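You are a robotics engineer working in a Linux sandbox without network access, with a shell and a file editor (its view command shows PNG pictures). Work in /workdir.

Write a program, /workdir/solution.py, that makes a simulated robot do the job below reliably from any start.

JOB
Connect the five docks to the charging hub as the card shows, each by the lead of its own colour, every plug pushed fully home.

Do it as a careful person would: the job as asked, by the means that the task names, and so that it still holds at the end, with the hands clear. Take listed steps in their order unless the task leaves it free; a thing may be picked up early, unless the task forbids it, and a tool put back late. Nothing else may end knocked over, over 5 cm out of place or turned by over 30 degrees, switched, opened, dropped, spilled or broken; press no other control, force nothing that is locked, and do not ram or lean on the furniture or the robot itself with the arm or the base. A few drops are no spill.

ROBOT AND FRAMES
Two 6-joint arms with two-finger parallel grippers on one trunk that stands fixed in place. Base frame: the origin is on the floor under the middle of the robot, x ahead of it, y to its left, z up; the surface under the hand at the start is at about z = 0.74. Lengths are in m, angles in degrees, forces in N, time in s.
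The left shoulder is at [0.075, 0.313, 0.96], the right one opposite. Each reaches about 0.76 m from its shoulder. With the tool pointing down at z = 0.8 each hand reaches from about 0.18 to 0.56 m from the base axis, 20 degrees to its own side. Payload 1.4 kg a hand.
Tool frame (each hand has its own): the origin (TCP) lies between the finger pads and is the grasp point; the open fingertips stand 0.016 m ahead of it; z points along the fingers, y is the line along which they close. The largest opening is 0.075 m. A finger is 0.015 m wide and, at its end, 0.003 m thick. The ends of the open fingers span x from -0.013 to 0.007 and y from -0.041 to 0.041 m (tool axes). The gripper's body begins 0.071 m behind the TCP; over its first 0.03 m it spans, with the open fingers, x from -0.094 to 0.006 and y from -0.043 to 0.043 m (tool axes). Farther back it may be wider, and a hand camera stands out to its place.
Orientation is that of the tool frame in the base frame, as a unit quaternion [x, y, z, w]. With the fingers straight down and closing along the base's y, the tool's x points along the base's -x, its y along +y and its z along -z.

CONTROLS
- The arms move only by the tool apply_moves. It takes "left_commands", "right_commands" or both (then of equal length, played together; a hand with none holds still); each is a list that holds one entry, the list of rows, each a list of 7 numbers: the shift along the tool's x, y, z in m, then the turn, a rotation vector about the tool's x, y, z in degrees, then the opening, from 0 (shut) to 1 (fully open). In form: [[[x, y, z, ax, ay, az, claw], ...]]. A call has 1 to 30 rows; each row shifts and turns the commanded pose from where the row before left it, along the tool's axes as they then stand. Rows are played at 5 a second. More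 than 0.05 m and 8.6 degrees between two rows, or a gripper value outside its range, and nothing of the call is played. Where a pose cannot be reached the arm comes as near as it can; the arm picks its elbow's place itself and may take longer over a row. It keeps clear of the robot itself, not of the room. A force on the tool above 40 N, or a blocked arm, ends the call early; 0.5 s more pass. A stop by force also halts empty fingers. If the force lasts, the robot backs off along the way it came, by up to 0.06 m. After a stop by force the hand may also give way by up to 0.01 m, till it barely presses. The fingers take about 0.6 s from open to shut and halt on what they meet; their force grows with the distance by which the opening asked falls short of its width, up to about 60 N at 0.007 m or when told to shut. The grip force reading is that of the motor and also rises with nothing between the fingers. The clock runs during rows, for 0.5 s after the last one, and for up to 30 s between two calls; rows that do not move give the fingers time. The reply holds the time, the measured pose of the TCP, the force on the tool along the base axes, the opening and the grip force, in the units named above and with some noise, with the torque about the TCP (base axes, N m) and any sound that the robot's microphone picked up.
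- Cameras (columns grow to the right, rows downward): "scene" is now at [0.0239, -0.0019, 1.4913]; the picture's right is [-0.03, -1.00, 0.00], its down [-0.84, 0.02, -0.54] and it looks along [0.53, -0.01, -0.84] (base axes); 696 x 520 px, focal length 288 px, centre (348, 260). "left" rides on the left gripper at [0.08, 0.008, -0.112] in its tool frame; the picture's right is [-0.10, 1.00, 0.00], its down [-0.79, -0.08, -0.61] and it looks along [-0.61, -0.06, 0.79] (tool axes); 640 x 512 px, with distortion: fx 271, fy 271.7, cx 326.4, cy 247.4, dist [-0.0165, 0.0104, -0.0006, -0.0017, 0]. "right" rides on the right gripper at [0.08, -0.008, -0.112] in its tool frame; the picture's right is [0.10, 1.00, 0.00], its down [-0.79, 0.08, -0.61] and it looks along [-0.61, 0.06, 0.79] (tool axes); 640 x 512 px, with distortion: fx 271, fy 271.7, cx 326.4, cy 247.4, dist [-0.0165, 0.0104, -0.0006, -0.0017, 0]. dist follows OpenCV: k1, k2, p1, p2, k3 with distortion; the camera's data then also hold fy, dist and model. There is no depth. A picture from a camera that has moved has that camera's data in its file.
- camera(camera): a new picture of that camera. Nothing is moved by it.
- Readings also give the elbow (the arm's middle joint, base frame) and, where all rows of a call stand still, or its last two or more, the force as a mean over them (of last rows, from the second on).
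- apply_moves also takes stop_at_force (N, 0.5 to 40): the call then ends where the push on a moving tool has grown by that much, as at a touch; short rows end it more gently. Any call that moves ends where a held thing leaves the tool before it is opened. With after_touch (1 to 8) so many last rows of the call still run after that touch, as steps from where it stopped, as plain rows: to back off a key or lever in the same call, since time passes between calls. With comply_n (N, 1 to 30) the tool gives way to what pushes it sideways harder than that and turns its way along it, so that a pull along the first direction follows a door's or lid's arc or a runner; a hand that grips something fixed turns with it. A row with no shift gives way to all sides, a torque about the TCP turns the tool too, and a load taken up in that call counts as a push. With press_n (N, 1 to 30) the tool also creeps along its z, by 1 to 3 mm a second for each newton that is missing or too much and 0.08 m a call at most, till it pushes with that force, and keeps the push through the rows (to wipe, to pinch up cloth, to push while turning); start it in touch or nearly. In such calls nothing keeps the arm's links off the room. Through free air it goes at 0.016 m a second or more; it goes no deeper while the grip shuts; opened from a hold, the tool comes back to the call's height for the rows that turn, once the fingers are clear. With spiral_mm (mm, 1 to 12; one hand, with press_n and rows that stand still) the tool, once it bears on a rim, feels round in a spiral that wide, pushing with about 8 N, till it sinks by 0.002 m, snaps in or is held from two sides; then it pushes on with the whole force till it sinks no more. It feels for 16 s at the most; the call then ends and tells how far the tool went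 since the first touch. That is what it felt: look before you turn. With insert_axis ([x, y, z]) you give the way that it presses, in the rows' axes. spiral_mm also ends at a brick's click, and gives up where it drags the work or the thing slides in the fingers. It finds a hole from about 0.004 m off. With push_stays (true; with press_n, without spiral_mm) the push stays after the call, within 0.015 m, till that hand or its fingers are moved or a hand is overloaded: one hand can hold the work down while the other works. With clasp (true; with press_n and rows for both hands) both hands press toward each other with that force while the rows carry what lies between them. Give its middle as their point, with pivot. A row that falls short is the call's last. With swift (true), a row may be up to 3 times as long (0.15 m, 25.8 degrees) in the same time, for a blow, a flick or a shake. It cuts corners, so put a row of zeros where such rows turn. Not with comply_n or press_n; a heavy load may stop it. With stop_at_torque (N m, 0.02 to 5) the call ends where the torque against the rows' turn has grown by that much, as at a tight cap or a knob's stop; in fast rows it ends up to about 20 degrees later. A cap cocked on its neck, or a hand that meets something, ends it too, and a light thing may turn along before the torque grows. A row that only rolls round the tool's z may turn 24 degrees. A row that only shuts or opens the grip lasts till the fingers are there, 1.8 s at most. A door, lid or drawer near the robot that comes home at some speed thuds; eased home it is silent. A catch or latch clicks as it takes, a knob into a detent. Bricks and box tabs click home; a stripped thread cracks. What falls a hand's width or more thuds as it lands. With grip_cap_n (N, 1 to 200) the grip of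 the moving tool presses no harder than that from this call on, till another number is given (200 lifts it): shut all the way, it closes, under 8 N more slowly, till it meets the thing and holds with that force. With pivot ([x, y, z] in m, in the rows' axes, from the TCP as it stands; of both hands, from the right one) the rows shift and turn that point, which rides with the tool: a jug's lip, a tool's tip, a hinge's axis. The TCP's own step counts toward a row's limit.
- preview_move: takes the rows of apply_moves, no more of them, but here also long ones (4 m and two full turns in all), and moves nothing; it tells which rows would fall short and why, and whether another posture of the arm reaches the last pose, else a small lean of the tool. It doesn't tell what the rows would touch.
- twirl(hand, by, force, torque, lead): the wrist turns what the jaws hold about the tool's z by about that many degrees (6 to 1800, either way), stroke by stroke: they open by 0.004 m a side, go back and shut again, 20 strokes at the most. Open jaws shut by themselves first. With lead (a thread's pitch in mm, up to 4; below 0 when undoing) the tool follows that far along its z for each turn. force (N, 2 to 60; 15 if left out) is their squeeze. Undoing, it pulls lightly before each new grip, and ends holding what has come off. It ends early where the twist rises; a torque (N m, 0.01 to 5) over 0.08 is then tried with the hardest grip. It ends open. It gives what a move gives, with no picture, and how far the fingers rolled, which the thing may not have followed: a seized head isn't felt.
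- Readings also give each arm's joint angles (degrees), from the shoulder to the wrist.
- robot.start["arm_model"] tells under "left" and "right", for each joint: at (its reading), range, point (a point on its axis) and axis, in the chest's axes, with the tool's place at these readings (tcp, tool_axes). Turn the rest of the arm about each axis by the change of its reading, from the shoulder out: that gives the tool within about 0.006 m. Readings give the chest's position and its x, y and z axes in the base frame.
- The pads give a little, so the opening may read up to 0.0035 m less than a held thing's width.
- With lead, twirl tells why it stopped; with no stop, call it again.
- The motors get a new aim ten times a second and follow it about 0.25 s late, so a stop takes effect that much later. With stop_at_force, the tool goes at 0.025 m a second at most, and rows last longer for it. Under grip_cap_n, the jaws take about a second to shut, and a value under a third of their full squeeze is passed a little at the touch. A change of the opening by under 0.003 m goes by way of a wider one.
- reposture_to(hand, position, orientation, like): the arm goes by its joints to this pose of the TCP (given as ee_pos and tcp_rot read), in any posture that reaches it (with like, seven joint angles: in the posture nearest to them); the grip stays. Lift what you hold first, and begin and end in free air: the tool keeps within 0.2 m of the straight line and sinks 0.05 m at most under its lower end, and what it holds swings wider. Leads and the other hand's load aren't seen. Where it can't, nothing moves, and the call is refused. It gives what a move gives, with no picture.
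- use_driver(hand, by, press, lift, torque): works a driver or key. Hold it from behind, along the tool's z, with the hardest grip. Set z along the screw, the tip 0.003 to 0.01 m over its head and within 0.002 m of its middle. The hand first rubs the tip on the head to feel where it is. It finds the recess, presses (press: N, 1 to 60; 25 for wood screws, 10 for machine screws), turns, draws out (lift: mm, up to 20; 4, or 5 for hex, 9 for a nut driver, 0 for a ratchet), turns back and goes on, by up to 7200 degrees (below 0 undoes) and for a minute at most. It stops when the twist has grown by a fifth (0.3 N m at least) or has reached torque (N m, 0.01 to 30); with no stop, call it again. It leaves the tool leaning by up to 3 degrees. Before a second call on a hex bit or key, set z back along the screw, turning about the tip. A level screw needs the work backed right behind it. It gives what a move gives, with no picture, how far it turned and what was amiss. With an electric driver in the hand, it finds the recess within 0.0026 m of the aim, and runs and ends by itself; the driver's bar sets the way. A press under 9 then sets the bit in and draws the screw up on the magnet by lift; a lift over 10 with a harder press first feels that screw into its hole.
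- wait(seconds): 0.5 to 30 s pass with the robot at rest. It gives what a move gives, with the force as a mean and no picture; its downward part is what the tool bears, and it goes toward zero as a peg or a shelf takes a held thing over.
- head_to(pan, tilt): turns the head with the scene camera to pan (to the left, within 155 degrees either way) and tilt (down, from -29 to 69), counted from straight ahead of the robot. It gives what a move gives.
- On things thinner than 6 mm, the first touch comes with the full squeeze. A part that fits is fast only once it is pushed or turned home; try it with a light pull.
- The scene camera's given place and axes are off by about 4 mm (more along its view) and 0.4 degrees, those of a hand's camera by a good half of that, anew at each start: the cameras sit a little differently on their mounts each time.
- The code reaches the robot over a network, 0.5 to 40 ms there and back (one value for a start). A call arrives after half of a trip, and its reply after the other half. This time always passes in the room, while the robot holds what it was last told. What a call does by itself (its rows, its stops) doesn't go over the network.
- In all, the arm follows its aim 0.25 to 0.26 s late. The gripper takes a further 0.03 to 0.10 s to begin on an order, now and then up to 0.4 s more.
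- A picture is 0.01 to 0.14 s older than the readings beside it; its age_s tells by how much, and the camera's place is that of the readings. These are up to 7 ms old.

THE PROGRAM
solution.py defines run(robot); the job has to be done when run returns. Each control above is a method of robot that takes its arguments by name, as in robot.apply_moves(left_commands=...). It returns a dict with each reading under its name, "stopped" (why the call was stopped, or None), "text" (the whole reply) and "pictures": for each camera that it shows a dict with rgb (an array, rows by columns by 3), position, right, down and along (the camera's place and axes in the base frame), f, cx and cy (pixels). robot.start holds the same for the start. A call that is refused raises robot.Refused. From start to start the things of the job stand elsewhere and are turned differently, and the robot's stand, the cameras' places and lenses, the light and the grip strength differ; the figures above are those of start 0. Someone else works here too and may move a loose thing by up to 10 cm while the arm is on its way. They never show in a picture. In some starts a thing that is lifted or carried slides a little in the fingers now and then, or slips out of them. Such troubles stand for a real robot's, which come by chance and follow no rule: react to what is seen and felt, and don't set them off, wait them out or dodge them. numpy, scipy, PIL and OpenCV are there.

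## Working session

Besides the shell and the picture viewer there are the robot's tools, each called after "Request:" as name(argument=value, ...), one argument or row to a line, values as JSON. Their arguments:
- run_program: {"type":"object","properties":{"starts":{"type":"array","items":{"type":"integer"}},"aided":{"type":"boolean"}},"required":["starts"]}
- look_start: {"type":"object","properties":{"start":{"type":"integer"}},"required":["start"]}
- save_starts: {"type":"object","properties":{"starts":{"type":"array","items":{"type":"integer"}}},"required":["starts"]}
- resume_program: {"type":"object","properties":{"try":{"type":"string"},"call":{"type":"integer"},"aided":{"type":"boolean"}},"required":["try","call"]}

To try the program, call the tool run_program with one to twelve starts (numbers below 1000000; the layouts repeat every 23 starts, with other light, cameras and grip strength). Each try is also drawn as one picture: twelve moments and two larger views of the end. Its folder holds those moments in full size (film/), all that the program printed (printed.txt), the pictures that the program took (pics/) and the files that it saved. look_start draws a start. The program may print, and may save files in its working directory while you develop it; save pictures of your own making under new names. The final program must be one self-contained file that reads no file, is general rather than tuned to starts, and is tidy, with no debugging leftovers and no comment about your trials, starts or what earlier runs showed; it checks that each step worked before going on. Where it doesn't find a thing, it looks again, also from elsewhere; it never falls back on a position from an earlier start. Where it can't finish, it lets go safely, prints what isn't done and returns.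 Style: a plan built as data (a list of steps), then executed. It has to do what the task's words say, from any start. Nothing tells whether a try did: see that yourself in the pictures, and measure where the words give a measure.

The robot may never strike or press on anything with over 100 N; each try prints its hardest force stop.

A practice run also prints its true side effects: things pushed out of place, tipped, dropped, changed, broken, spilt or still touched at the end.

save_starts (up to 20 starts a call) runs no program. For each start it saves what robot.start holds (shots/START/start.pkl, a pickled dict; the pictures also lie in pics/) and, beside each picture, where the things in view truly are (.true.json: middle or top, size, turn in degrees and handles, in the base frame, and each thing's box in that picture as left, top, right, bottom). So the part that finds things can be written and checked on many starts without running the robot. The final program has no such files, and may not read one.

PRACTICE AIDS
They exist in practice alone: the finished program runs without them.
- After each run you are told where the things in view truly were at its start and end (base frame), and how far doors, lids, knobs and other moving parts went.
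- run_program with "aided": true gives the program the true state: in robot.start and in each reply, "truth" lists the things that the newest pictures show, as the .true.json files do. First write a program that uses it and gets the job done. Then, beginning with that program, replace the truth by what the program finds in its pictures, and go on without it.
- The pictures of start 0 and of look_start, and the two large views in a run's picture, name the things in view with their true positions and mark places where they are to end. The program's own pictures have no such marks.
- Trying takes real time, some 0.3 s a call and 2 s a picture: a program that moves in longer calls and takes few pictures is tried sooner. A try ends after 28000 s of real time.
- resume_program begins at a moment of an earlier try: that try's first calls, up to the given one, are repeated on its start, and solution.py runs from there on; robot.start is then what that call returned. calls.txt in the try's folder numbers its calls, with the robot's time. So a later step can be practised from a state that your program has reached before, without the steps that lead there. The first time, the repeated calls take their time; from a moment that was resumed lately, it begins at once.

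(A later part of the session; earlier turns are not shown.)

```bash
cd /workdir; cat src/e_job.py
```

```text
# ---------------------------------------------------------------- the job

# From where each hand looks over the table: its place and tilt, and the middle of what it sees well.
LOOKOUTS = [("left", (-0.11, 0.37, 0.17), 0, (-0.1, 0.37)), ("left", (0.04, 0.47, 0.16), 22, (0.13, 0.42)),
            ("left", (-0.11, 0.14, 0.17), 0, (-0.1, 0.14)), ("right", (-0.11, -0.3, 0.17), 0, (-0.1, -0.3)),
            ("right", (0.04, -0.4, 0.16), 22, (0.13, -0.35)), ("right", (-0.11, -0.07, 0.17), 0, (-0.1, -0.07))]
# Sideways and upward offsets for successive tries at a socket.
NUDGES = np.array([(0, 0), (0, -0.0015), (0, 0.0015), (0.0015, -0.0005), (-0.0015, -0.003)])
# The course of a push: the share of the tongue's length that is aimed at, and the share of the force.
PUSH = np.array([(0, 0), (0, 0), (0, 0.05), (0.2, 0.15), (0.4, 0.3), (0.6, 0.5), (0.8, 0.75), (1, 1), (1, 1), (1, 1),
                 (1, 0.6), (0.8, 0.25), (0.6, 0)])
# How a plug may have moved in the fingers: the first guess along it and upward, the doubt of those two
# and of its pitch, and by how much that guess has to fit better than the others.
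SLIDES = [(0, 0, 0.003, 0.0007, 0.04, 0), (-0.005, 0, 0.003, 0.0007, 0.04, 0.02), (0.005, 0, 0.003, 0.0007, 0.04, 0.02),
          (0, 0, 0.003, 0.003, 0.12, 0.12), (0, -0.004, 0.003, 0.003, 0.12, 0.12)]


class Job:
    def __init__(self, robot):
        self.rig = Rig(robot)
        self.table = self.ports = None
        self.planners = {}
        self.inspected = 0

    def carry_out(self, plan):
        """Run the steps in their order, each up to its number of tries. True if all of them worked."""
        return all([self.attempt(*step) for step in plan])

    def attempt(self, tries, action, *arguments):
        for _ in range(tries):
            try:
                if action(*arguments) is not False:
                    return True
            except Setback as setback:
                print(f"{action.__name__} {' '.join(map(str, arguments))}: {setback}")
                self.let_go()
        return False

    def socket(self, colour, kind):
        return Pose([0, PORT_Y[self.ports[colour]] if kind == "hub" else DOCK_Y[colour], SOCKET_Z])

    def missing(self):
        return [(colour, kind) for colour in COLOURS for kind in PLUG_SIZE
                if not self.table or (colour, kind) not in self.table.seated]

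    def use(self, arm):
        """Clear the other arm away."""
        if self.rig.active not in (None, arm):
            self.rig.active.park()
        self.rig.active = arm
        return arm

    def park(self, side):
        self.rig.arms[side].park()
        if self.rig.active is self.rig.arms[side]:
            self.rig.active = None

    # Getting to know the scene

    def find_scene(self):
        for pan, tilt in ((0, 58), (-10, 50), (10, 64), (0, 45)):
            self.rig.call("head_to", pan=pan, tilt=tilt)
            view = View(self.rig.call("camera", camera="scene")["pictures"]["scene"])
            station = find_station(view)
            if station:
                view.camera = station.inv() * view.camera
                card = Card(view)
                if card.match > 0.45:
                    card.read(view)
                    self.rig.calibration = Calibration(station)
                    self.rig.table = self.table = Table(card)
                    return
        raise Setback("the charging station and its card were not found")

    def calibrate(self, side):
        arm, mount = self.use(self.rig.arms[side]), None
        for y in (0.06, 0.12, 0.0, 0.18):
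            arm.travel(Pose([-0.12, 0.02 + arm.sign * y, 0.05], hand_axes(0, np.radians(20))), opening=0.075)
            if not mount:
                mount = fit_fingertips(View(self.rig.call("camera", camera=side)["pictures"][side]), arm.mount)
                arm.mount = mount or arm.mount
            if arm.look().fixed and mount:
                return
        raise Setback("the hand's camera could not be calibrated")

    def look_over(self, number):
        side, place, tilt, _ = LOOKOUTS[number]
        arm = self.use(self.rig.arms[side])
        arm.travel(Pose(place, hand_axes(0, np.radians(tilt))), opening=0)
        view = arm.look()
        self.table.take_in(view, {colour for colour, _ in self.missing()})
        if not self.table.card.ports():
            self.table.card.read(view)
        LOG("seen", number, self.table.show())

    def read_card(self):
        card = self.table.card
        for y in (0.0, 0.08, -0.08, 0.16):
            if card.ports():
                break
            arm = self.use(self.rig.arms["right" if card.place[1] + y < 0.15 else "left"])
            arm.travel(Pose([-0.08, card.place[1] + y - 0.03, 0.2], hand_axes(0, np.radians(25))), opening=0)
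            card.read(arm.look())
        self.ports = card.ports()
        if not self.ports:
            raise Setback("the card could not be read")

    def rank(self, colour):
        """Leads on the left come first, and on each side those that no other lead lies in the way of."""
        places = [plug.pose.p for plug in self.table.plugs[colour]] or [np.array([1, DOCK_Y[colour]])]
        return places[0][1] < 0, min(place[0] + 0.5 * abs(place[1]) for place in places)

    # Getting hold of a plug

    def connect(self, colour, kind):
        """Take the plug and bring it to its socket, or at least nearer. True once it is seated."""
        if (colour, kind) not in self.table.seated:
            planner = self.planners.setdefault((colour, kind), Planner(self.rig, colour, kind, self.socket(colour, kind)))
            hold = self.approach(planner)
            LOG("HOLD", colour, kind, hold.purpose, hold.arm.side, "cost %.1f" % hold.cost, hold.pose.p, "tilt %.0f" % np.degrees(np.arccos(-hold.pose.R[2, 2])), "heading %.0f" % np.degrees(np.arctan2(-hold.pose.R[0, 1], hold.pose.R[1, 1])), hold.end and hold.end.p)
            planner.failed.append(hold.pose)
            {"insert": self.insert, "shift": self.shift, "drag": self.drag}[hold.purpose](hold, planner)
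            planner.failed.pop()
        return (colour, kind) in self.table.seated

    def search(self, colour, kind):
        """Look for the plug from one place after another, beginning near where it is thought to be."""
        side, near = self.rig.active and self.rig.active.side, self.table.last_seen[colour, kind][:2]
        for number in np.argsort([np.linalg.norm(out[3] - near) + 0.1 * (out[0] != side) for out in LOOKOUTS]):
            self.look_over(number)
            if self.table.plug(colour, kind):
                return

    def approach(self, planner):
        """Hover over the best grip, looking and choosing anew until the choice stands."""
        colour, kind = planner.colour, planner.kind
        hold, searched = planner.choose() if self.table.plug(colour, kind) else NO_HOLD, False
        for turn in range(6):
            if not (hold.purpose or searched):
                self.search(colour, kind)
                hold, searched = planner.choose(), True
            if not hold.purpose:
                break
            arm, hover, plug = self.use(hold.arm), hold.pose.shifted(HOVER), self.table.plug(colour, kind)
            arm.travel(hover, opening=hold.opening, lift=0.07)
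            self.table.take_in(arm.look(), [colour])
            LOG("hover", hold.purpose, self.table.show(colour), (arm.pose().p - hover.p) * 1000)
            if plug and not self.table.plug(colour, kind):
                self.table.last_seen[colour, kind] = plug.pose.p
                hold, searched = NO_HOLD, False
                continue
            hold = planner.choose(0.3 + 0.6 * turn)
            if hold.arm is arm and np.linalg.norm(hover.twist_to(hold.pose.shifted(HOVER)) * Chain.SCALE) < 0.035:
                return hold
        raise Setback("no grip on it was found")

    def pick_up(self, hold, planner):
        """Close the fingers on the plug and lift it off the table."""
        arm, plug = hold.arm, self.table.plug(planner.colour, planner.kind)
        arm.touch_down(hold.pose, hold.opening)
        arm.close()
        tool = arm.pose()
        height = tool(REAR_CORNER)[2]
        LOG("took", "gap %.1f" % (arm.gap * 1000), (tool.p - hold.pose.p) * 1000, "height %.1f" % (height * 1000), "plug z %.1f" % (plug.pose.p[2] * 1000))
        self.table.forget(plug.colour)
        if arm.gap < 0.008:
            raise Setback("the fingers missed it")
        side = tool.R[:, 1] * np.sign(tool.R[:, 1] @ np.cross(UP, plug.pose.R[:, 0]))
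        ahead = unit(np.cross(side, UP))
        place = np.r_[plug.pose.p[:2], plug.size[2] / 2 + (height if height < 0.0025 else 0)]
        arm.held = plug.placed(tool.inv() * Pose(place, np.c_[ahead, side, np.cross(ahead, side)]))
        arm.held.pose.p[1] = 0
        arm.go(hold.pose.shifted(0.02 * UP))

    def check_hold(self, arm):
        """Look where the plug sits in the fingers."""
        plug = arm.held
        if not plug.fills(arm.gap):
            raise Setback(f"the fingers are {arm.gap * 1000:.1f} mm apart, which is not its width")
        view = arm.look()
        guess, ignore, fits = view.tool * plug.pose, dock_mask(view, plug.colour), []
        for along, up, doubt_along, doubt_up, doubt_pitch, handicap in SLIDES:
            modes = np.diag([doubt_along, 0.0006, doubt_up, 0.015, doubt_pitch, 0.015]) @ np.kron(np.eye(2), guess.R.T)
            fits.append(plug.placed(guess * Pose([along, 0, up])).refined(view, modes.T @ modes, (6, 3, 2), ignore, 0.0004))
            fits[-1].fit -= handicap
        seen = max(fits, key=lambda fitted: fitted.fit)
        front, rear = seen.pose.local(view.tool(np.array([FRONT_CORNER, REAR_CORNER])))
        LOG("held", fits.index(seen), "fit %.2f" % seen.fit, (guess.local(seen.pose.p) * 1000).round(1), np.degrees(rotvec(guess.R.T @ seen.pose.R)).round(1), "front %.1f" % (front[0] * 1000), "rear z %.1f" % (rear[2] * 1000), "| free %.2f" % (fits[3].fit + 0.12), (guess.local(fits[3].pose.p) * 1000).round(1))
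        if seen.fit < 0.3:
            raise Setback("it is not seen in the fingers")
        plug.pose = view.tool.inv() * seen.pose
        if not (-0.004 < front[0] < 0.0125 and rear[2] < 0.003):
            raise Setback("it sits badly in the fingers")

    # Plugging in

    def at_socket(self, plug, depth, sideways=0.0, up=0.0):
        """The pose of the hand that holds the plug with the tongue's tip that deep in its socket."""
        offset = [depth - plug.tongue - plug.size[0] / 2, sideways, up]
        return self.socket(plug.colour, plug.kind).shifted(offset) * plug.pose.inv()

    def insert(self, hold, planner):
        self.pick_up(hold, planner)
        arm, plug = hold.arm, hold.arm.held
        for _, kind in [key for key in self.missing() if key[0] == plug.colour]:
            if Plug(plug.colour, kind, plug.pose).fills(arm.gap):
                plug.kind = kind
        self.check_hold(arm)
        # The plug leads the way, so that its cable trails straight behind it, and turns only near the socket.
        port = self.socket(plug.colour, plug.kind).p[1]
        across = hold.pose.p[1] - port
        via = Pose([-0.085, port + 0.1 * np.sign(across), 0.047], about(2, -0.87 * np.sign(across))) * plug.pose.inv()
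        vias = [via] if abs(across) > 0.15 and arm.ease(via[None], arm.gap)[0] > 0 else []
        # There it waits where the camera sees it against the hub or the table, not against its own colour.
        sight = unit(plug.pose.local(arm.mount.p))
        waiting = (-0.035, 0, 0.018) if plug.kind == "hub" else (-0.07, 0, min(0.018, -0.09 * sight[2] / sight[0] - SOCKET_Z))
        self.table.last_seen[plug.colour, plug.kind] = (hold.pose.p + [-0.1, port, 0]) / 2
        arm.travel(*vias, self.at_socket(plug, *waiting), step=0.025, lift=0.06)
        for nudge in NUDGES:
            self.check_hold(arm)
            self.line_up(arm, nudge)
            if self.push(arm, nudge):
                return self.leave(arm)
            arm.go(self.at_socket(plug, -0.012, *nudge), self.at_socket(plug, *waiting))
        raise Setback("it did not go into its socket")

    def line_up(self, arm, nudge):
        """Bring the tongue right before its socket."""
        arm.go(self.at_socket(arm.held, -0.016, *nudge))
        arm.look()
        arm.close_in(self.at_socket(arm.held, -0.006, *nudge), np.array([-0.01, 0, 0]), 0.0012)

    def push(self, arm, nudge=(0, 0)):
        """Put the tongue in and push, harder each time as long as it stays there. True if the plug snaps home."""
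        plug, snaps = arm.held, self.rig.snaps
        mouth, way = self.at_socket(plug, 0, *nudge), self.rig.calibration.base.R[0]
        for force in (16, 21, 26):
            first = max(0.002, (arm.pose().p - mouth.p)[0])
            depths = first + (plug.tongue - first) * PUSH[:, 0]
            q = arm.solve(mouth.shifted(vectors(depths, 0, 0)))[0]
            tool, jac, _ = arm.chain.forward(q[-1])
            torques = np.r_[way, np.cross(tool.R @ plug.pose.p, way)] @ jac
            arm.follow(q, torques=force * PUSH[:, 1:] * torques, free=False)
            tip = arm.pose().p - mouth.p
            LOG("   push", force, (tip * 1000).round(1), "tongue %.1f" % (plug.tongue * 1000))
            if self.rig.snaps > snaps or tip[0] < plug.tongue - 0.0085 or np.linalg.norm(tip[1:]) > 0.005:
                break
        return self.rig.snaps > snaps

    def leave(self, arm):
        """Let go of a seated plug."""
        plug = arm.held
        self.table.seated[plug.colour, plug.kind] = plug.placed(self.socket(plug.colour, plug.kind).shifted([-plug.size[0] / 2, 0, 0]))
        LOG("SEATED", plug.colour, plug.kind)
        arm.open(plug.size[1] + 0.008)
        arm.go(arm.pose().shifted([-0.006, 0, 0.025]), step=0.01)

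    # Moving a plug that cannot be taken straight to its socket

    def shift(self, hold, planner):
        self.pick_up(hold, planner)
        arm, plug, end = hold.arm, hold.arm.held, hold.end
        self.table.last_seen[plug.colour, plug.kind] = (hold.pose.p + end.p) / 2
        arm.travel(end.shifted(HOVER), step=0.025, lift=0.06)
        arm.go(end, free=False)
        lying = arm.pose() * plug.pose
        self.table.plugs[plug.colour] = [plug.placed(Pose([*lying.p[:2], plug.size[2] / 2], about(2, lying.yaw)))]
        self.release(arm, hold.opening)

    def drag(self, hold, planner):
        arm, end = hold.arm, hold.end
        arm.touch_down(hold.pose, hold.opening)
        arm.close(0.0005)
        LOG("pinched", "gap %.1f" % (arm.gap * 1000), (arm.pose().p - hold.pose.p) * 1000)
        if arm.gap < 0.0013:
            raise Setback("the fingers missed the cable")
        self.table.forget(planner.colour)
        self.table.last_seen[planner.colour, planner.kind] = (hold.pose.p + 3 * end.p) / 4
        arm.travel(end.shifted(0.015 * UP), step=0.02, lift=0.04)
        arm.go(end, free=False)
        LOG("dragged", "gap %.1f" % (arm.gap * 1000))
        self.release(arm, hold.opening)

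    @staticmethod
    def release(arm, opening):
        arm.open(opening)
        arm.go(arm.pose().shifted(HOVER), free=False)

    def let_go(self):
        """Lay down whatever the hand holds, clear of the station, and lift the hand."""
        arm = self.rig.active
        if arm is None:
            return
        tool = arm.pose()
        if arm.held:
            self.table.last_seen[arm.held.colour, arm.held.kind] = tool.p
        if arm.held and arm.gap > 0.008 and tool.p[2] > 0.028:
            back = min(-0.1 - tool.p[0], 0) if -0.27 < tool.p[1] < 0.35 else 0
            lowest = min(tool(REAR_CORNER)[2], tool(arm.held.corners())[:, 2].min())
            arm.go(tool.shifted([back, 0, 0]), tool.shifted([back, 0, 0.002 - lowest]), free=False)
        if arm.held or arm.pose().p[2] < 0.05:
            self.release(arm, max(arm.opening, arm.gap + 0.01))
        arm.regain_aim()

    # Making sure

    def best_arm(self, socket):
        """The arm and the tilt that suit a socket best."""
        costs = [(cost, side, tilt) for side, arm in self.rig.arms.items()
                 for cost, tilt in zip(socket_cost(arm, socket) + tilt_cost(TILTS) + 0.5 * (arm is not self.rig.active), TILTS)]
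        _, side, tilt = min(costs)
        return self.use(self.rig.arms[side]), tilt

    def some_came_out(self):
        return self.rig.snaps - self.rig.pops < len(self.table.seated)

    def check_sounds(self):
        if self.some_came_out():
            self.inspect()

    def inspect(self):
        """Look for empty sockets; if that does not explain what was heard, try one plug after another."""
        if self.inspected == self.rig.snaps + self.rig.pops:
            return
        for y in sorted((-0.182, 0, 0.222), key=lambda y: y * (-self.rig.active.sign if self.rig.active else 1)):
            arm, _ = self.best_arm(Pose([0, y, SOCKET_Z]))
            arm.travel(Pose([-0.04, y, 0.1], hand_axes(0, np.radians(20))), opening=0)
            view = arm.look()
            for place in station_marks(view, view.camera, 2)[:, :3]:
                for key in list(self.table.seated):
                    if np.allclose(place, self.socket(*key).p):
                        LOG("EMPTY", key)
                        self.unseat(*key)
        for plug in reversed(list(self.table.seated.values())):
            if self.some_came_out():
                self.press_home(plug)
        self.rig.pops = self.rig.snaps - len(self.table.seated)
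        self.inspected = self.rig.snaps + self.rig.pops

    def unseat(self, colour, kind):
        self.table.last_seen[colour, kind] = self.table.seated.pop((colour, kind)).pose.p - [0.06, 0, 0]

    def press_home(self, plug):
        arm, tilt = self.best_arm(self.socket(plug.colour, plug.kind))
        pose = grip_pose(plug.pose.p, 0.0, tilt, 0.0, SOCKET_Z - 0.005)
        arm.travel(pose.shifted(HOVER), opening=plug.size[1] + 0.008)
        arm.look()
        arm.go(pose.shifted(0.018 * UP), pose, free=False)
        arm.close()
        LOG("PRESS", plug.colour, plug.kind, "gap %.1f" % (arm.gap * 1000))
        if plug.fills(arm.gap):
            arm.held = plug.placed(arm.pose().inv() * plug.pose)
            self.push(arm)
            self.leave(arm)
        else:
            self.unseat(plug.colour, plug.kind)
            self.release(arm, plug.size[1] + 0.008)


def run(robot):
    job = Job(robot)
    # A step is the number of tries it gets, an action and its arguments.
    finding = [(1, job.park, "left"), (1, job.park, "right"), (2, job.find_scene)]
    survey = [(2, job.calibrate, "right"), (2, job.look_over, 4), (2, job.look_over, 3),
              (2, job.calibrate, "left"), (2, job.look_over, 1), (2, job.look_over, 0), (2, job.read_card)]
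    ending = [(3, job.park, "left"), (3, job.park, "right")]
    if job.carry_out(finding) and job.carry_out(survey):
        wiring = [step for colour in sorted(COLOURS, key=job.rank) for kind in ("hub", "dock")
                  for step in ((6, job.connect, colour, kind), (2, job.check_sounds))]
        job.carry_out((wiring + [(2, job.inspect)]) * 3)
    job.carry_out(ending)
    print("Not connected:", ", ".join(f"the {colour} {kind} plug" for colour, kind in job.missing()) or "nothing")
```

```bash
cd /workdir; cat src/d_plan.py; cat src/b_xleads.py
```

```text
# ---------------------------------------------------------------- choosing a grip

# The purpose is to "insert" the plug, to "shift" it or to "drag" it by its cable; the last two let go at the pose end.
Hold = namedtuple("Hold", "cost arm pose opening purpose end")
NO_HOLD = Hold(np.inf, None, None, None, None, None)
HOVER = 0.035 * UP
TILTS = np.radians([20, 25, 30, 35, 40])


def grip_pose(point, heading, tilt, ahead, height):
    """The hand with its fingertips reaching that far ahead of the point, and down to that height."""
    axes = hand_axes(heading, tilt)
    place = point + about(2, heading)[..., 0] * np.asarray(ahead)[..., None] - apply(axes, FRONT_CORNER)
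    place[..., 2] = height - apply(axes, REAR_CORNER)[..., 2]
    return Pose(place, axes)


def price(ease):
    return np.where(ease > 0, 2 * (1 - ease) ** 2, np.inf)


def tilt_cost(tilt):
    return 3 * np.abs(tilt - np.radians(25))


def socket_cost(arm, socket):
    """For each tilt, the cost of this arm's pushing a plug home."""
    return price(arm.ease(grip_pose(socket.p, 0 * TILTS, TILTS, 0 * TILTS, SOCKET_Z - 0.005), 0.018, room=-1))


class Planner:
    """Finds the best grip for bringing one plug nearer to its socket."""

    def __init__(self, rig, colour, kind, socket):
        self.rig, self.table = rig, rig.table
        self.colour, self.kind, self.socket = colour, kind, socket
        self.failed, self.inertia = [], 0

    def choose(self, inertia=0.3):
        """The best hold; inertia is the cost of leaving the place where the hand is."""
        plug = self.table.plug(self.colour, self.kind)
        best, self.inertia = NO_HOLD, inertia
        for least, search in ((0, self.to_insert), (2.5, self.to_shift), (3.5, self.to_drag)):
            if best.cost > least and (plug or search == self.to_drag):
                for arm in self.rig.arms.values():
                    hold = search(arm, plug)
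                    if hold.cost + least < best.cost:
                        best = hold._replace(cost=hold.cost + least)
        return best

    def anchor(self):
        """The lead's other plug, if that is seated."""
        return next((plug for (colour, _), plug in self.table.seated.items() if colour == self.colour), None)

    def grip_cost(self, arm, poses, widths, openings, clutter):
        """The cost of going down on these poses: reach, room, things under the fingers, earlier failures."""
        cost = price(np.minimum(arm.ease(poses, openings), arm.ease(poses.shifted(HOVER), openings)))
        along, share, side = combinations(np.linspace(-0.009, 0.009, 4), np.linspace(0, 1, 4), (-1, 1))
        across = side[:, None] * (widths / 2 + 0.004 + share[:, None] * (openings - widths) / 2)
        under = poses(vectors(along[:, None], across, 0.016))
        cost = cost + 4 * sample(clutter, self.table.cell(under)).mean(0)
        for pose in self.failed:
            cost = cost + 1.5 * np.exp(-((pose.twist_to(poses) / np.repeat([0.02, 0.25], 3)) ** 2).sum(-1))
        apart = np.linalg.norm(arm.pose().twist_to(poses.shifted(HOVER)) * Chain.SCALE, axis=-1)
        return cost + self.inertia * np.minimum(apart / 0.04, 1) + 0.2 * (arm is not self.rig.active)

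    def plug_grips(self, arm, plug, turns, tilts):
        """Grips on the plug, the hand turned from it by turns; with their openings, tilts and costs."""
        turn, tilt = combinations(turns, tilts)
        skew = np.abs(np.sin(turn))
        poses = grip_pose(plug.pose.p, plug.pose.yaw + turn, tilt, np.full(len(turn), 0.006), 0.001)
        widths = plug.width + 0.7 * plug.size[0] * skew
        openings = widths + 0.013
        cost = self.grip_cost(arm, poses, widths, openings, self.table.clutter(but=plug))
        return poses, openings, tilt, cost + 4 * skew + tilt_cost(tilt) / 3

    def to_insert(self, arm, plug):
        at_socket = socket_cost(arm, self.socket)
        if plug.on_side or np.isinf(at_socket).all():
            return NO_HOLD
        poses, openings, tilt, cost = self.plug_grips(arm, plug, np.radians(np.arange(-30, 31, 10)), TILTS)
        cost += at_socket[np.searchsorted(TILTS, tilt)] + 2 / 3 * tilt_cost(tilt)
        best = cost.argmin()
        return Hold(cost[best], arm, poses[best], openings[best], "insert", None)

    def to_shift(self, arm, plug):
        turns = np.radians(np.r_[-30:31:15, 150:211:15])
        poses, openings, _, costs = self.plug_grips(arm, plug, turns, np.radians([0, 10, 20, 30, 40]))
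        if np.isinf(costs).all():
            return NO_HOLD
        spots, spot_cost = self.resting_places(plug)
        best = NO_HOLD
        for i in np.argsort(costs)[:min(5, np.isfinite(costs).sum())]:
            heading = np.arctan2(-poses[i].R[0, 1], poses[i].R[1, 1])
            heading += np.pi * (np.cos(heading - plug.pose.yaw) < 0)
            held = Pose(plug.pose.p, about(2, heading)).inv() * poses[i]
            leans = [(roll, rise) for roll in (-1, 1) for rise in (0.008, 0.02)] if plug.on_side else [(0, 0.001)]
            for roll, rise in leans:
                ends = (spots * Pose(R=about(0, roll)) * held).shifted(rise * UP)
                cost = (costs[i] + spot_cost + 20 * rise
                        + price(np.minimum(arm.ease(ends, openings[i]), arm.ease(ends.shifted(HOVER), openings[i]))))
                if len(cost) and cost.min() < best.cost:
                    best = Hold(cost.min(), arm, poses[i], openings[i], "shift", ends[cost.argmin()])
        return best

    def resting_places(self, plug):
        """The best free places from which an arm could take the plug straight to its socket, with their costs."""
        x, y, heading = combinations((-0.13, -0.1, -0.07), np.arange(-0.45, 0.55, 0.025), np.radians(np.arange(-90, 91, 22.5)))
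        places = vectors(x, y, plug.pose.p[2])
        cost = np.full(len(x), np.inf)
        for arm in self.rig.arms.values():
            at_socket = socket_cost(arm, self.socket)
            if np.isfinite(at_socket).any():
                tilt = np.full(len(x), TILTS[(at_socket + tilt_cost(TILTS)).argmin()])
                ease = np.min([arm.ease(grip_pose(places, heading + doubt, tilt, 0 * x + 0.006, 0.001), 0.032)
                               for doubt in (-0.25, 0.25)], 0)
                cost = np.minimum(cost, price(ease) + at_socket.min())
        crowd = cv2.GaussianBlur(self.table.clutter(but=plug), (0, 0), 6)
        way = places - plug.pose.p
        length = np.linalg.norm(way, axis=1)
        trailing = (unit(way) * about(2, heading)[..., 0]).sum(1) * np.minimum(length / 0.15, 1)
        cost += 5 * sample(crowd, self.table.cell(places)) + length + 0.2 * np.abs(wrap(heading - plug.pose.yaw)) - 0.3 * trailing
        if self.anchor():
            cost[np.linalg.norm(places - self.anchor().pose.p, axis=1) > 0.4] = np.inf
        best = np.argsort(cost)[:min(120, np.isfinite(cost).sum())]
        return Pose(places, about(2, heading))[best], cost[best] + 0.2

    def cable_lengths(self, points, plug):
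        """Roughly how much cable there is between each point and the wanted plug."""
        other = self.anchor() or next(iter(self.table.plugs[self.colour]), None)
        if not (plug or other):
            return np.zeros(len(points))
        nodes = np.vstack([(plug or other).pose(SLEEVE[1]), points])
        gaps = np.linalg.norm(nodes[:, None] - nodes, axis=-1)
        lengths = dijkstra(gaps * np.clip(gaps / 0.008, 1, 6) + 1e-6, indices=0)[1:]
        return lengths if plug else lengths.max() - lengths

    def to_drag(self, arm, plug):
        points, headings = self.table.cable_points(self.colour)
        if len(points) < 3:
            return NO_HOLD
        lengths = self.cable_lengths(points, plug)
        free = np.ones(len(points), bool)
        for other in self.table.plugs[self.colour]:
            free &= np.linalg.norm(points - other.pose.p, axis=1) > 0.035
        if self.anchor():
            free &= np.linalg.norm(points - self.anchor().pose.p, axis=1) > 0.12
        if not free.any():
            return NO_HOLD
        i, turn, tilt = combinations(np.nonzero(free)[0], np.radians([-25, 0, 25, 155, 180, 205]), np.radians([15, 30, 42]))
        keep = np.abs(wrap(headings[i] + turn)) < 1.8
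        i, turn, tilt = i[keep], turn[keep], tilt[keep]
        poses = grip_pose(points[i], headings[i] + turn, tilt, 0.02 * np.cos(tilt) - 0.004, 0.001)
        widths = np.full(len(i), 0.006)
        cost = self.grip_cost(arm, poses, widths, widths + 0.012, self.table.clutter())
        cost += 4 * lengths[i] + np.abs(np.sin(turn)) + 0.5 * np.abs(tilt - 0.4)
        for best in np.argsort(cost)[:min(20, np.isfinite(cost).sum())]:
            target = self.drag_target(points[i[best]], plug.pose.p if plug else points[lengths.argmin()], lengths[i[best]])
            share, lean = combinations((1, 0.7, 0.4), (tilt[best], 0.4, 0.1))
            ends = grip_pose(target, share * wrap(headings[i[best]] + turn[best]), lean, 0.02 * np.cos(lean) - 0.004, 0.005)
            ease = np.minimum(arm.ease(ends, 0.018), arm.ease(ends.shifted(HOVER), 0.018))
            if ease.max() > 0:
                return Hold(cost[best], arm, poses[best], 0.018, "drag", ends[np.minimum(ease, 0.5).argmax()])
        return NO_HOLD

    def drag_target(self, point, end, length):
        """Where to pull a pinched point so that the cable's end comes to lie well before the station."""
        beside = end[0] > -0.02 or not -0.26 < end[1] < 0.34
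        goal = np.array([-0.07, 0.43 if end[1] > 0 else -0.36, 0]) if beside else np.array([-0.11, end[1], 0])
        pull = (goal - end) * [1, 1, 0]
        pull += unit(pull) * 0.25 * length + unit((point - end) * [1, 1, 0]) * max(0.0, 0.07 - np.linalg.norm(pull))
        target = np.clip(point + pull, [-0.14, -0.49, 0], [0.3, 0.57, 0])
        if beside:
            target[1] = np.sign(end[1]) * max(np.sign(end[1]) * target[1], abs(goal[1]))
        if self.anchor():
            tether = (target - self.anchor().pose.p) * [1, 1, 0]
            slack = max(LEAD_LENGTH - length - 0.06, np.linalg.norm(point - self.anchor().pose.p))
            target -= unit(tether) * max(np.linalg.norm(tether) - slack, 0)
        return target


# ---------------------------------------------------------------- plugs and cables

SLEEVE = np.array([(-0.014, 0, 0), (-0.029, 0, 0)])


class Plug:
    """A plug's body; its x leads to the tongue, its y across the wide side."""

    def __init__(self, colour, kind, pose, fit=0.0):
        self.colour, self.kind, self.pose, self.fit = colour, kind, pose, fit

    @property
    def size(self):
        return PLUG_SIZE[self.kind]

    @property
    def tongue(self):
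        return TONGUE["wide" if self.kind == "hub" else DOCK_SOCKET[self.colour]]

    @property
    def on_side(self):
        return abs(self.pose.R[2, 1]) > 0.7

    @property
    def width(self):
        return self.size[2 if self.on_side else 1]

    def fills(self, gap):
        """Is this what the gripper reads when it holds the plug by its narrow sides?"""
        return abs(gap + 0.0005 - self.size[1]) < 0.0012

    def placed(self, pose, fit=0.0):
        return Plug(self.colour, self.kind, pose, fit)

    def corners(self, sleeve=0.0):
        return self.pose(box_points(-self.size / 2 - [sleeve, 0, 0], self.size / 2, 2))

    def refined(self, view, spread, reaches, ignore=None, sunk=0.0):
        """The plug fitted to its outline in the picture; spread is the covariance of its pose, as a twist.

        Parts of the outline that touch the mask 'ignore' are left out; the finger pads hide 'sunk' of its width."""
        x, inside, prior = np.zeros(6), view.colour(self.colour), np.linalg.inv(spread)
        for reach in reaches:
            now = self.pose.moved(x)
            points, normals, tangents = box_outline(self.size - [0, sunk, 0], PLUG_ROUNDING, now.local(view.camera.p),
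                                                    max(0.001, 1.5 * view.pixel_size(now.p)))
            uv, out = view.edge_normals(now(points), normals @ now.R.T, tangents @ now.R.T)
            keep = (uv > 4).all(1) & (uv < view.size - 5).all(1)
            keep &= ~near_segment(uv + out, view.project(now(SLEEVE)), 0.0042 / view.pixel_size(now.p))
            if ignore is not None:
                keep &= sample(ignore, uv + 2 * out) == 0
            if keep.sum() < 10:
                return self.placed(now)
            points, out = points[keep], out[keep]
            seen, clear = view.find_edges(inside, uv[keep], out, reach)

            def residuals(y):
                return ((view.project(self.pose.moved(y)(points)) - seen) * out).sum(1) * (clear > 0.4)

            x, _ = robust_fit(residuals, x, prior, max(0.4, reach / 5))
        fit = (np.exp(-(residuals(x) / 0.8) ** 2) * (clear > 0.4)).mean() - 0.004 * x @ prior @ x
        return self.placed(self.pose.moved(x), fit)


def near_segment(points, segment, radius):
    start, way = segment[0], segment[1] - segment[0]
    share = np.clip((points - start) @ way / (way @ way + 1e-9), 0, 1)
    return np.linalg.norm(points - start - share[..., None] * way, axis=-1) < radius


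def lying_shapes(view, colour, uv):
    """For each kind of plug, flat and on its side: the pose that best covers the blob at this pixel."""
    spot, yaws = view.on_level(uv, 0.006), np.radians(np.arange(0, 360, 6))
    sight = unit(spot - view.camera.p)
    level = unit(np.cross(sight, UP))
    plane = np.array([level, np.cross(sight, level)])
    wide, narrow = (np.moveaxis(np.mgrid[-n:n + 1, -n:n + 1], 0, -1).astype(np.float32) / 1000 for n in (42, 32))
    pixels = view.project(spot + wide @ plane)
    patch = ((2 * sample(view.colour(colour), pixels) - 1) * view.shows(pixels, 1)).astype(np.float32)
    found = []
    for kind, size in PLUG_SIZE.items():
        for roll in (0, np.pi / 2):
            best = (-1, None, None)
            for axes in about(2, yaws) @ about(0, roll):
                edges = (plane @ axes * (size / 2 - 0.0003)).T
                normals = unit(edges[:, ::-1] * [1, -1])
                outside = (np.abs(narrow @ normals.T) - np.abs(normals @ edges.T).sum(1)).max(-1)
                sleeve = SLEEVE @ axes.T @ plane.T
                template = np.clip(-outside / 0.001, -1, 1) * (outside < 0.003) * np.where(outside > -0.003, 1, 0.5)
                template[(outside > 0) & near_segment(narrow, sleeve, 0.0042)] = 0
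                template[(outside > 0) & near_segment(narrow, sleeve, 0.0018)] = 1
                scores = cv2.matchTemplate(patch, (template / np.abs(template).sum()).astype(np.float32), cv2.TM_CCORR)
                if scores.max() > best[0]:
                    best = (scores.max(), axes, np.array(np.unravel_index(scores.argmax(), scores.shape)) - 10)
            cover, axes, shift = best
            middle = view.on_level(view.project(spot + shift / 1000 @ plane), np.abs(axes[2]) @ size / 2)
            found.append(Plug(colour, kind, Pose(middle, axes), cover))
    return found


def find_plugs(view, colour, usable):
    """The plugs of this colour that lie on the table; usable masks the pixels that show the table."""
    mask = ((view.colour(colour) > 0.5) & usable).astype(np.uint8)
    thickness = cv2.GaussianBlur(cv2.distanceTransform(mask, cv2.DIST_L2, 5), (0, 0), 0.8)
    rows, columns = np.nonzero((thickness > 1.5) & (thickness == cv2.dilate(thickness, disc(3))))
    if not len(rows):
        return []
    uv = np.c_[columns, rows].astype(float)
    spots = view.on_level(uv, 0.006)
    radii = thickness[rows, columns] * view.camera.local(spots)[:, 2] / view.lens[0, 0]
    plugs, tried = [], []
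    for i in np.argsort(-radii):
        if radii[i] < 0.0042 or len(tried) == 5 or any(np.linalg.norm(spots[i] - spot) < 0.012 for spot in tried):
            continue
        tried.append(spots[i])
        shapes = lying_shapes(view, colour, uv[i])
        fits = []
        for shape in shapes:
            if shape.fit > max(0.5, max(other.fit for other in shapes) - 0.15):
                plug = shape.refined(view, lying_spread(view, shape.pose), (4, 2, 2))
                plug.fit = (plug.fit + shape.fit) / 2 - 0.06 * plug.on_side
                fits.append(plug)
        if fits:
            plugs.append(max(fits, key=lambda plug: plug.fit))
    kept = []
    for plug in sorted(plugs, key=lambda plug: -plug.fit):
        if plug.fit > 0.52 and all(np.linalg.norm(plug.pose.p - other.pose.p) > 0.012 for other in kept):
            kept.append(plug)
    return kept[:2]


def lying_spread(view, pose):
    """How a plug on the table, or on a cable there, may differ from its first guess."""
    ray = (view.camera.p - pose.p) / (view.camera.p - pose.p)[2]
    ahead, across = pose.R[:, 0], np.cross(UP, pose.R[:, 0])
    modes = np.array([np.r_[ahead, 0, 0, 0] * 0.003, np.r_[across, 0, 0, 0] * 0.003, np.r_[ray, 0, 0, 0] * 0.0012,
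                      np.r_[0, 0, 0, ahead] * 0.05, np.r_[0, 0, 0, across] * 0.05, np.r_[0, 0, 0, UP] * 0.1])
    return modes.T @ modes


def cover_mask(view, points, margin):
    """The pixels that the hull of these points covers, as far as it is in front of the camera."""
    mask = np.zeros(view.image.shape[:2], np.uint8)
    seen = view.camera.local(points)
    points = points[seen[:, 2] > 0.25 * np.linalg.norm(seen, axis=1)]
    if len(points) > 2:
        cv2.fillConvexPoly(mask, cv2.convexHull(np.round(view.project(points)).astype(np.int32)), 1)
        mask = cv2.dilate(mask, disc(margin))
    return mask


def box_points(low, high, count=4):
    return vectors(*combinations(*[np.linspace(a, b, count) for a, b in zip(low, high)]))


def dock_mask(view, colour, margin=0.0015):
    """The pixels of a dock with its collar and the knob at its back."""
    low, high = station_boxes()[colour]
    top = [(0.079 + 0.033 * np.cos(a), DOCK_Y[colour] + 0.033 * np.sin(a), z)
           for a in np.linspace(0, 2 * np.pi, 12) for z in (0.04, 0.062)]
    return cover_mask(view, box_points(low - margin, high + margin), 1) | cover_mask(view, np.array(top), 2)


class Table:
    """What the pictures last showed of the leads: a map of each colour, and the loose and the seated plugs."""

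    PITCH = 0.002

    def __init__(self, card):
        self.card = card
        self.cells = vectors(*np.meshgrid(*[np.arange(a, b, self.PITCH) for a, b in zip(*TABLE)], indexing="ij"), 0.002)
        self.cables = {colour: np.zeros(self.cells.shape[:2], np.float32) for colour in COLOURS}
        self.plugs = {colour: [] for colour in COLOURS}
        self.last_seen = {(colour, kind): np.array([0, 2 * y, 0]) for colour, y in DOCK_Y.items() for kind in PLUG_SIZE}
        self.seated = {}

    def hidden(self, view):
        """The pixels in which something stands before the table."""
        mask = view.blocked | cover_mask(view, self.card.pose_at(self.card.place)(Card.OUTLINE), 4)
        mask |= cover_mask(view, box_points(*station_boxes()["hub"]), 0)
        for colour, y in DOCK_Y.items():
            mask |= dock_mask(view, colour)
            mask |= cover_mask(view, box_points((0.053, y - 0.026, 0.04), (0.105, y + 0.026, 0.22)), 0)
        for plug in self.seated.values():
            mask |= cover_mask(view, plug.corners(0.012), 3)
        return mask

    def take_in(self, view, colours):
        """Renew the maps where the picture shows the table, and look for the plugs of the given colours."""
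        hidden = self.hidden(view)

        def in_sight(points, margin):
            uv = view.project(points)
            near = np.linalg.norm(points - view.camera.p, axis=-1) < min(0.6, 3.3 * view.camera.p[2])
            return uv, near & view.shows(uv, margin) & (sample(hidden, uv) == 0)

        spots = view.on_level(np.stack(np.meshgrid(*[np.arange(1.5, n, 4) for n in view.size]), -1), 0.006)
        on_table = ((spots[..., :2] > TABLE[0] - 0.012) & (spots[..., :2] < TABLE[1] + 0.012)).all(-1)
        on_table = cv2.resize((on_table & in_sight(spots, 0)[1]).astype(np.uint8), tuple(view.size))
        uv, visible = in_sight(self.cells, 1)
        for colour, cable in self.cables.items():
            shown = view.colour(colour)
            if colour in colours:
                new = find_plugs(view, colour, on_table > hidden)
                for plug in new:
                    shown = shown * (cover_mask(view, plug.corners(), 2) == 0)
                    for known in self.plugs[colour]:
                        if np.linalg.norm(plug.pose.p - known.pose.p) < 0.012 and known.fit > plug.fit:
                            plug.kind, plug.fit = known.kind, known.fit
                old = [plug for plug in self.plugs[colour] if not in_sight(plug.corners(), 6)[1].all()
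                       and all(np.linalg.norm(plug.pose.p - other.pose.p) > 0.025 for other in new)]
                self.plugs[colour] = self.pair_up(colour, new + old)
            cable[visible] = sample(shown, uv[visible])

    def pair_up(self, colour, plugs):
        """A lead has one plug of each kind; the first ones in the list count."""
        loose = [kind for kind in PLUG_SIZE if (colour, kind) not in self.seated]
        plugs = plugs[:len(loose)]
        for plug in plugs:
            kind = plug.kind if plug.kind in loose else loose[0]
            plug.kind = loose.pop(loose.index(kind))
        return plugs

    def plug(self, colour, kind):
        return next((plug for plug in self.plugs[colour] if plug.kind == kind), None)

    def forget(self, colour):
        """The lead is about to move."""
        self.last_seen.update({(colour, plug.kind): plug.pose.p for plug in self.plugs[colour]})
        self.plugs[colour] = []
        self.cables[colour] *= 0

    def clutter(self, but=None):
        """A map of what lies on the table but for one plug; plugs count threefold."""
        total = sum(self.cables.values())
        for plug in sum(self.plugs.values(), []):
            if plug is not but:
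                cv2.fillConvexPoly(total, cv2.convexHull(np.round(self.cell(plug.corners())).astype(np.int32)), 3)
        return total

    def cell(self, points):
        return ((points[..., :2] - TABLE[0]) / self.PITCH)[..., ::-1]

    def cable_points(self, colour):
        """Points along the middle of a cable, and its direction at each."""
        smooth = cv2.GaussianBlur(self.cables[colour], (0, 0), 1.3)
        dx, dy = np.gradient(smooth)
        (xx, xy), yy = np.gradient(dx), np.gradient(dy)[1]
        i, j = np.nonzero(smooth > 0.25)
        heading = 0.5 * np.arctan2(2 * xy[i, j], (xx - yy)[i, j])
        points, across = self.cells[i, j], about(2, heading)[..., 1]
        beside = np.maximum(*[sample(smooth, self.cell(points + side * across)) for side in (-0.002, 0.002)])
        ridge = smooth[i, j] - beside
        kept = []
        for k in np.argsort(-ridge)[:np.count_nonzero(ridge > 0)]:
            if not kept or np.linalg.norm(points[kept] - points[k], axis=1).min() > 0.005:
                kept.append(k)
        return points[kept], heading[kept]
```

```bash
cd /workdir; cat src/a_geom.py; cat dev/brief.sh dev/show.py dev/sub.py dev/c1.py; ls runs
```

```text
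from collections import namedtuple
from itertools import permutations

import numpy as np
import cv2
from scipy.sparse.csgraph import dijkstra
from scipy.spatial.transform import Rotation

TABLE_Z = 0.74
UP = np.array([0.0, 0.0, 1.0])

# Hue, its half-width and the saturation of each colour.
COLOURS = {"blue": (216, 18, 0.66), "red": (0, 12, 0.68), "yellow": (45, 11, 0.74),
           "orange": (23, 9, 0.76), "green": (125, 28, 0.47)}

# The charging station in its own frame: the origin is at the foot of the hub's front face,
# x leads into the sockets, y to the left.
DOCK_Y = {"blue": 0.302, "red": 0.222, "yellow": 0.142, "orange": -0.142, "green": -0.222}
PORT_Y = {1: 0.064, 2: 0.032, 3: 0.0, 4: -0.032, 5: -0.064}
DOCK_SIZE = np.array([0.109, 0.0653, 0.0454])
HUB_SIZE = np.array([0.08, 0.18, 0.056])
DOCK_ROUNDING = 0.0032
SOCKET_Z = 0.0293
DIGIT_Z = 0.0453
DOCK_SOCKET = {"blue": "flat", "red": "flat", "yellow": "round", "orange": "flat", "green": "round"}
TABLE = (np.array([-0.2, -0.55]), np.array([0.5, 0.635]))
WALL_Y = 0.69

# Length, width and height of the plugs' bodies, and how far their metal tongues stand out.
PLUG_SIZE = {"hub": np.array([0.0274, 0.0176, 0.0116]), "dock": np.array([0.0274, 0.0136, 0.0116])}
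PLUG_ROUNDING = 0.0015
LEAD_LENGTH = 0.55
TONGUE = {"wide": 0.0095, "flat": 0.0065, "round": 0.0105}

# Strokes (mm) of the printed digits and of the sockets' rims.
DIGITS = {
    1: [[(-4.3, 3.4), (-0.3, 5.8), (0, 5.8), (0, -5.2)], [(-4.3, -5.4), (3.5, -5.4)]],
    2: [[(-4.1, 3), (-3.1, 5), (-0.4, 5.8), (2.2, 5), (3.1, 2.8), (1.9, 0.7), (-3.1, -3), (-4.3, -5.5), (3.6, -5.5)]],
    3: [[(-4.3, 3.5), (-3, 5.3), (-0.5, 5.8), (2, 5.2), (3, 3.2), (1.7, 1), (-1.1, 0.3), (2, -0.3), (3.4, -2.7),
         (2.2, -5), (-0.5, -5.7), (-3.1, -5), (-4.5, -3.2)]],
    4: [[(2.1, -5.5), (2.1, 5.7), (1.2, 5.7), (-4.4, -3), (4.6, -3)]],
    5: [[(3.1, 5.7), (-3.4, 5.7), (-3.9, 0.2), (-2.2, 1.2), (0.1, 1.5), (2.5, 0.5), (3.5, -2), (2.5, -4.7),
         (-0.2, -5.7), (-2.9, -5), (-4.2, -3.3)]],
}
RIMS = {
    "wide": [[(-7, -3.2), (7, -3.2), (7, 3.2), (-7, 3.2), (-7, -3.2)]],
    "flat": [[(-5.2, -2.3), (5.2, -2.3), (5.2, 2.3), (-5.2, 2.3), (-5.2, -2.3)]],
    "round": [[(3.8 * np.cos(a), 3.8 * np.sin(a)) for a in np.linspace(0, 2 * np.pi, 33)]],
}

JOINTS = [0, 1, 3, 4, 5, 6]


# ---------------------------------------------------------------- geometry

def unit(v):
    return v / (np.linalg.norm(v, axis=-1, keepdims=True) + 1e-12)


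def apply(matrix, vectors):
    vectors = np.asarray(vectors, float)
    return vectors @ matrix.T if matrix.ndim == 2 else (matrix @ vectors[..., None])[..., 0]


def rot(vector):
    """The matrix of a rotation vector, or of many."""
    vector = np.asarray(vector, float)
    return Rotation.from_rotvec(vector.reshape(-1, 3)).as_matrix().reshape(vector.shape + (3,))


def about(axis, angle):
    return rot(np.multiply.outer(angle, np.eye(3)[axis]))


def rotvec(matrix):
    return Rotation.from_matrix(matrix.reshape(-1, 3, 3)).as_rotvec().reshape(matrix.shape[:-1])


def wrap(angle):
    return (angle + np.pi) % (2 * np.pi) - np.pi


def combinations(*choices):
    """One flat array for each argument, together running through all combinations."""
    return [grid.ravel() for grid in np.meshgrid(*choices, indexing="ij")]


def vectors(x, y, z):
    return np.stack(np.broadcast_arrays(x, y, z), -1).astype(float)


class Pose:
    """A place p and axes R (as columns), or many of them."""

    def __init__(self, p=(0, 0, 0), R=None):
        self.p = np.array(p, float)
        self.R = np.eye(3) if R is None else R

    def __mul__(self, other):
        return Pose(self(other.p), self.R @ other.R)

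    def __call__(self, points):
        return apply(self.R, points) + self.p

    def __getitem__(self, index):
        return Pose(self.p[index], self.R[index])

    def inv(self):
        back = np.swapaxes(self.R, -1, -2)
        return Pose(-apply(back, self.p), back)

    def local(self, points):
        return apply(np.swapaxes(self.R, -1, -2), np.asarray(points) - self.p)

    def shifted(self, step):
        place = self.p + step
        return Pose(place, np.broadcast_to(self.R, place.shape + (3,)))

    def moved(self, twist):
        """Shifted by twist[:3] and turned about its own origin by twist[3:], along the outer axes."""
        return Pose(self.p + twist[..., :3], rot(twist[..., 3:]) @ self.R)

    def twist_to(self, other):
        turn = rotvec(other.R @ np.swapaxes(self.R, -1, -2))
        return np.concatenate(np.broadcast_arrays(other.p - self.p, turn), -1)

    @property
    def yaw(self):
        return np.arctan2(self.R[..., 1, 0], self.R[..., 0, 0])


def hand_axes(heading, tilt):
    """Tool axes with the fingers down, leaning by tilt so that they point toward the heading."""
    return about(2, heading) @ about(1, -tilt) @ np.diag([-1.0, 1.0, -1.0])


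def behind_box(eye, points, low, high):
    """Which points does the axis-parallel box hide from the eye?"""
    d = points - eye
    d = np.where(np.abs(d) < 1e-9, 1e-9, d)
    t1, t2 = (low - eye) / d, (high - eye) / d
    enter, leave = np.minimum(t1, t2).max(-1), np.maximum(t1, t2).min(-1)
    return (enter < leave) & (enter < 1) & (leave > 0)


def box_outline(size, rounding, eye, spacing):
    """Points, outward normals and tangents along the outline of a rounded box, in its own frame."""
    half = np.asarray(size) / 2 - rounding
    points, normals, tangents = [], [], []
    for a in range(3):
        b, c = (a + 1) % 3, (a + 2) % 3
        for sb, sc in ((-1, -1), (-1, 1), (1, -1), (1, 1)):
            mid, normal = np.zeros(3), np.zeros(3)
            mid[b], mid[c] = sb * half[b], sc * half[c]
            normal[b], normal[c] = mid[c] - eye[c], eye[b] - mid[b]
            normal = unit(normal) * np.sign(normal[b] * sb + normal[c] * sc)
            if normal[b] * sb < 0 or normal[c] * sc < 0:
                continue
            n = max(2, int(2 * half[a] / spacing))
            along = ((np.arange(n) + 0.5) / n * 2 - 1) * half[a]
            points.append(mid + rounding * normal + along[:, None] * np.eye(3)[a])
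            normals.append(np.tile(normal, (n, 1)))
            tangents.append(np.tile(np.eye(3)[a], (n, 1)))
    if not points:
        return np.zeros((3, 0, 3))
    return np.vstack(points), np.vstack(normals), np.vstack(tangents)


def robust_fit(residuals, x, prior, noise, rounds=4):
    """Minimise outlier-proof pixel residuals plus x' prior x. Returns x and what the data tell of it."""
    info = np.zeros((len(x), len(x)))
    for _ in range(rounds):
        r = residuals(x)
        jac = np.array([(residuals(x + 1e-6 * e) - r) / 1e-6 for e in np.eye(len(x))]).T
        weight = 1 / (1 + (r / noise) ** 2) / (2 * noise) ** 2
        info = jac.T @ (jac * weight[:, None])
        x = x - np.linalg.solve(info + prior, jac.T @ (weight * r) + prior @ x)
    return x, info


class Chain:
    """Kinematics of one arm in the robot's base frame: a yaw, three pitches, a swing and a roll.

    Works on one set of joint angles or on many."""

    SCALE = np.array([1, 1, 1, 0.2, 0.2, 0.2])
    SQUARE = np.radians([0, 0, 90, 0, 90, 0])

    def __init__(self, model, chest):
        self.limits = np.radians(model["range"])[JOINTS]
        self.limits[2, 0] = np.radians(20)
        self.at = np.radians(model["at"])[JOINTS]
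        self.points = chest(np.array(model["point"])[JOINTS])
        self.axes = unit(np.array(model["axis"])[JOINTS] @ chest.R.T)
        self.tool = chest * Pose(model["tcp"], Rotation.from_matrix(np.array(model["tool_axes"]).T).as_matrix())
        # In the square posture all axes are those of the base, and the whole arm lies in one plane.
        tool, jac, self.points = self.forward(self.SQUARE)
        self.points[:, 1] = tool.p[1]
        self.at, self.axes, self.tool = self.SQUARE, np.round(jac[3:].T), Pose(tool.p, np.round(tool.R))
        self.wrist = np.r_[self.points[4, :2], self.points[5, 2]]

    def forward(self, q):
        """The tool's pose, its Jacobian and the places of the joints."""
        turns = rot((q - self.at)[..., None] * self.axes)
        link, points, axes = Pose(), [], []
        for i, (point, axis) in enumerate(zip(self.points, self.axes)):
            turn = turns[..., i, :, :]
            link = link * Pose(point - apply(turn, point), turn)
            points.append(link(point))
            axes.append(apply(link.R, axis))
        tool, points, axes = link * self.tool, np.stack(points, -2), np.stack(axes, -2)
        jac = np.concatenate([np.cross(axes, tool.p[..., None, :] - points), axes], -1)
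        return tool, np.swapaxes(jac, -1, -2), points

    def inverse(self, goal):
        """Joint angles for the goal, and how far they stay from their limits (below zero: out of reach)."""
        wrist = goal(self.tool.local(self.wrist)) - self.points[0]
        yaw = np.arctan2(wrist[..., 1], wrist[..., 0])
        turn = about(2, -yaw) @ goal.R @ self.tool.R.T
        pitch = np.arctan2(-turn[..., 2, 0], turn[..., 0, 0])
        swing, roll = np.arcsin(np.clip(turn[..., 1, 0], -1, 1)), np.arctan2(-turn[..., 1, 2], turn[..., 1, 1])
        # In the arm's plane, as complex numbers.
        foot, upper, fore, hand = np.diff(np.vstack([self.points[:4], self.wrist]), axis=0) @ [1, 0, -1j]
        span = np.hypot(wrist[..., 0], wrist[..., 1]) - 1j * wrist[..., 2] - foot - hand * np.exp(1j * pitch)
        cosine = (abs(span) ** 2 - abs(upper) ** 2 - abs(fore) ** 2) / (2 * abs(upper * fore))
        elbow = np.arccos(np.clip(cosine, -1, 1)) - np.angle(fore / upper)
        shoulder = np.angle(span / (upper + fore * np.exp(1j * elbow)))
        turns = np.stack([yaw, shoulder, elbow, wrap(pitch - shoulder - elbow), swing, roll], -1)
        q = self.at + turns * self.axes.sum(1)
        return np.clip(q, *self.limits.T), np.minimum(q - self.limits[:, 0], self.limits[:, 1] - q).min(-1)
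# brief.sh START [pattern]
f=$(ls -d /workdir/runs/*_start$1 | tail -1)/log.txt
grep -vE "\] fix " $f | sed -e 's/  */ /g' -e 's/\[ /[/g' -e 's/ \]/]/g' | cut -c1-${W:-150}
# show.py scale cols crop run:call ... (nearest picture at or before the call; scene pics with s)
from lib import load_calls
C={}
import sys,glob,os,cv2,numpy as np
sc,cols,crop=float(sys.argv[1]),int(sys.argv[2]),sys.argv[3]; ims=[]
for a in sys.argv[4:]:
    if ':' in a: r,a=a.split(':'); run=sorted(glob.glob(f'/workdir/runs/*_start{r}'))[-1] if '_' not in r else glob.glob(f'/workdir/runs/{r}*')[0]
    if a.startswith('f'): f=sorted(glob.glob(run+'/film/*.png'))[int(a[1:])]
    else:
        P=[f for n,f in sorted((int(os.path.basename(f).split('_')[0]),f) for f in glob.glob(run+'/pics/*.png')) if n]
        if run not in C: C[run]=[i+1 for i,c in enumerate(load_calls(run)[1]) if c[2].get('pictures')]
        k=max(i for i,n in enumerate(C[run]) if n<=int(a)); f=P[k]; a=str(C[run][k])
    im=cv2.imread(f)
    if 'scene' not in f and 'film' not in f: im=im[::-1,::-1]
    if crop!='-': x0,y0,x1,y1=map(int,crop.split(',')); im=im[y0:y1,x0:x1]
    im=np.ascontiguousarray(cv2.resize(im,None,fx=sc,fy=sc,interpolation=cv2.INTER_CUBIC if sc>1 else cv2.INTER_AREA))
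    cv2.putText(im,run.split('start')[1]+':'+a+' '+os.path.basename(f)[:-4].split('_')[1],(3,14),0,0.5,(255,0,255),1); ims.append(im)
h=max(i.shape[0] for i in ims); w=max(i.shape[1] for i in ims)
ims=[cv2.copyMakeBorder(i,0,h-i.shape[0],0,w-i.shape[1],0) for i in ims]
while len(ims)%cols: ims.append(np.zeros_like(ims[0]))
cv2.imwrite('/workdir/dev/v.png',np.vstack([np.hstack(ims[i:i+cols]) for i in range(0,len(ims),cols)]))
def sub(path, pairs):
    path='/workdir/'+path; s=open(path).read()
    for a,b in pairs:
        assert s.count(a)==1,(path,a,s.count(a))
        s=s.replace(a,b)
    open(path,'w').write(s)
def between(path,a,b,new):
    path='/workdir/'+path; s=open(path).read(); i=s.index(a); j=s.index(b,i) if b else len(s)
    open(path,'w').write(s[:i]+new+s[j:])
from lib import *
import sys
run=sorted(glob.glob('/workdir/runs/*_start'+sys.argv[1]))[-1]
start,calls=load_calls(run)
for i in range(int(sys.argv[2])-1,int(sys.argv[3])):
    n,kw,r=calls[i]
    print('-----',i+1,n,{k:(np.round(v[0],4) if k.endswith('commands') else v) for k,v in kw.items()})
    side='left' if 'left_commands' in kw else 'right'
    print('\n'.join(l[:400] for l in r['text'].split('\n') if not l.startswith(('chest','head pan','right' if side=='left' else 'left'))))
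003_start10
004_start10
005_start10
005_start21
005_start8
006_start10
007_start10
007_start33
008_start10
009_start46
009_start47
009_start48
009_start50
009_start53
009_start54
009_start58
009_start60
009_start63
009_start64
009_start66
009_start68
010_start102
010_start104
010_start92
010_start99
011_start117
011_start122
011_start125
011_start127
012_start117
012_start122
012_start125
012_start127
012_start92
012_start99
```

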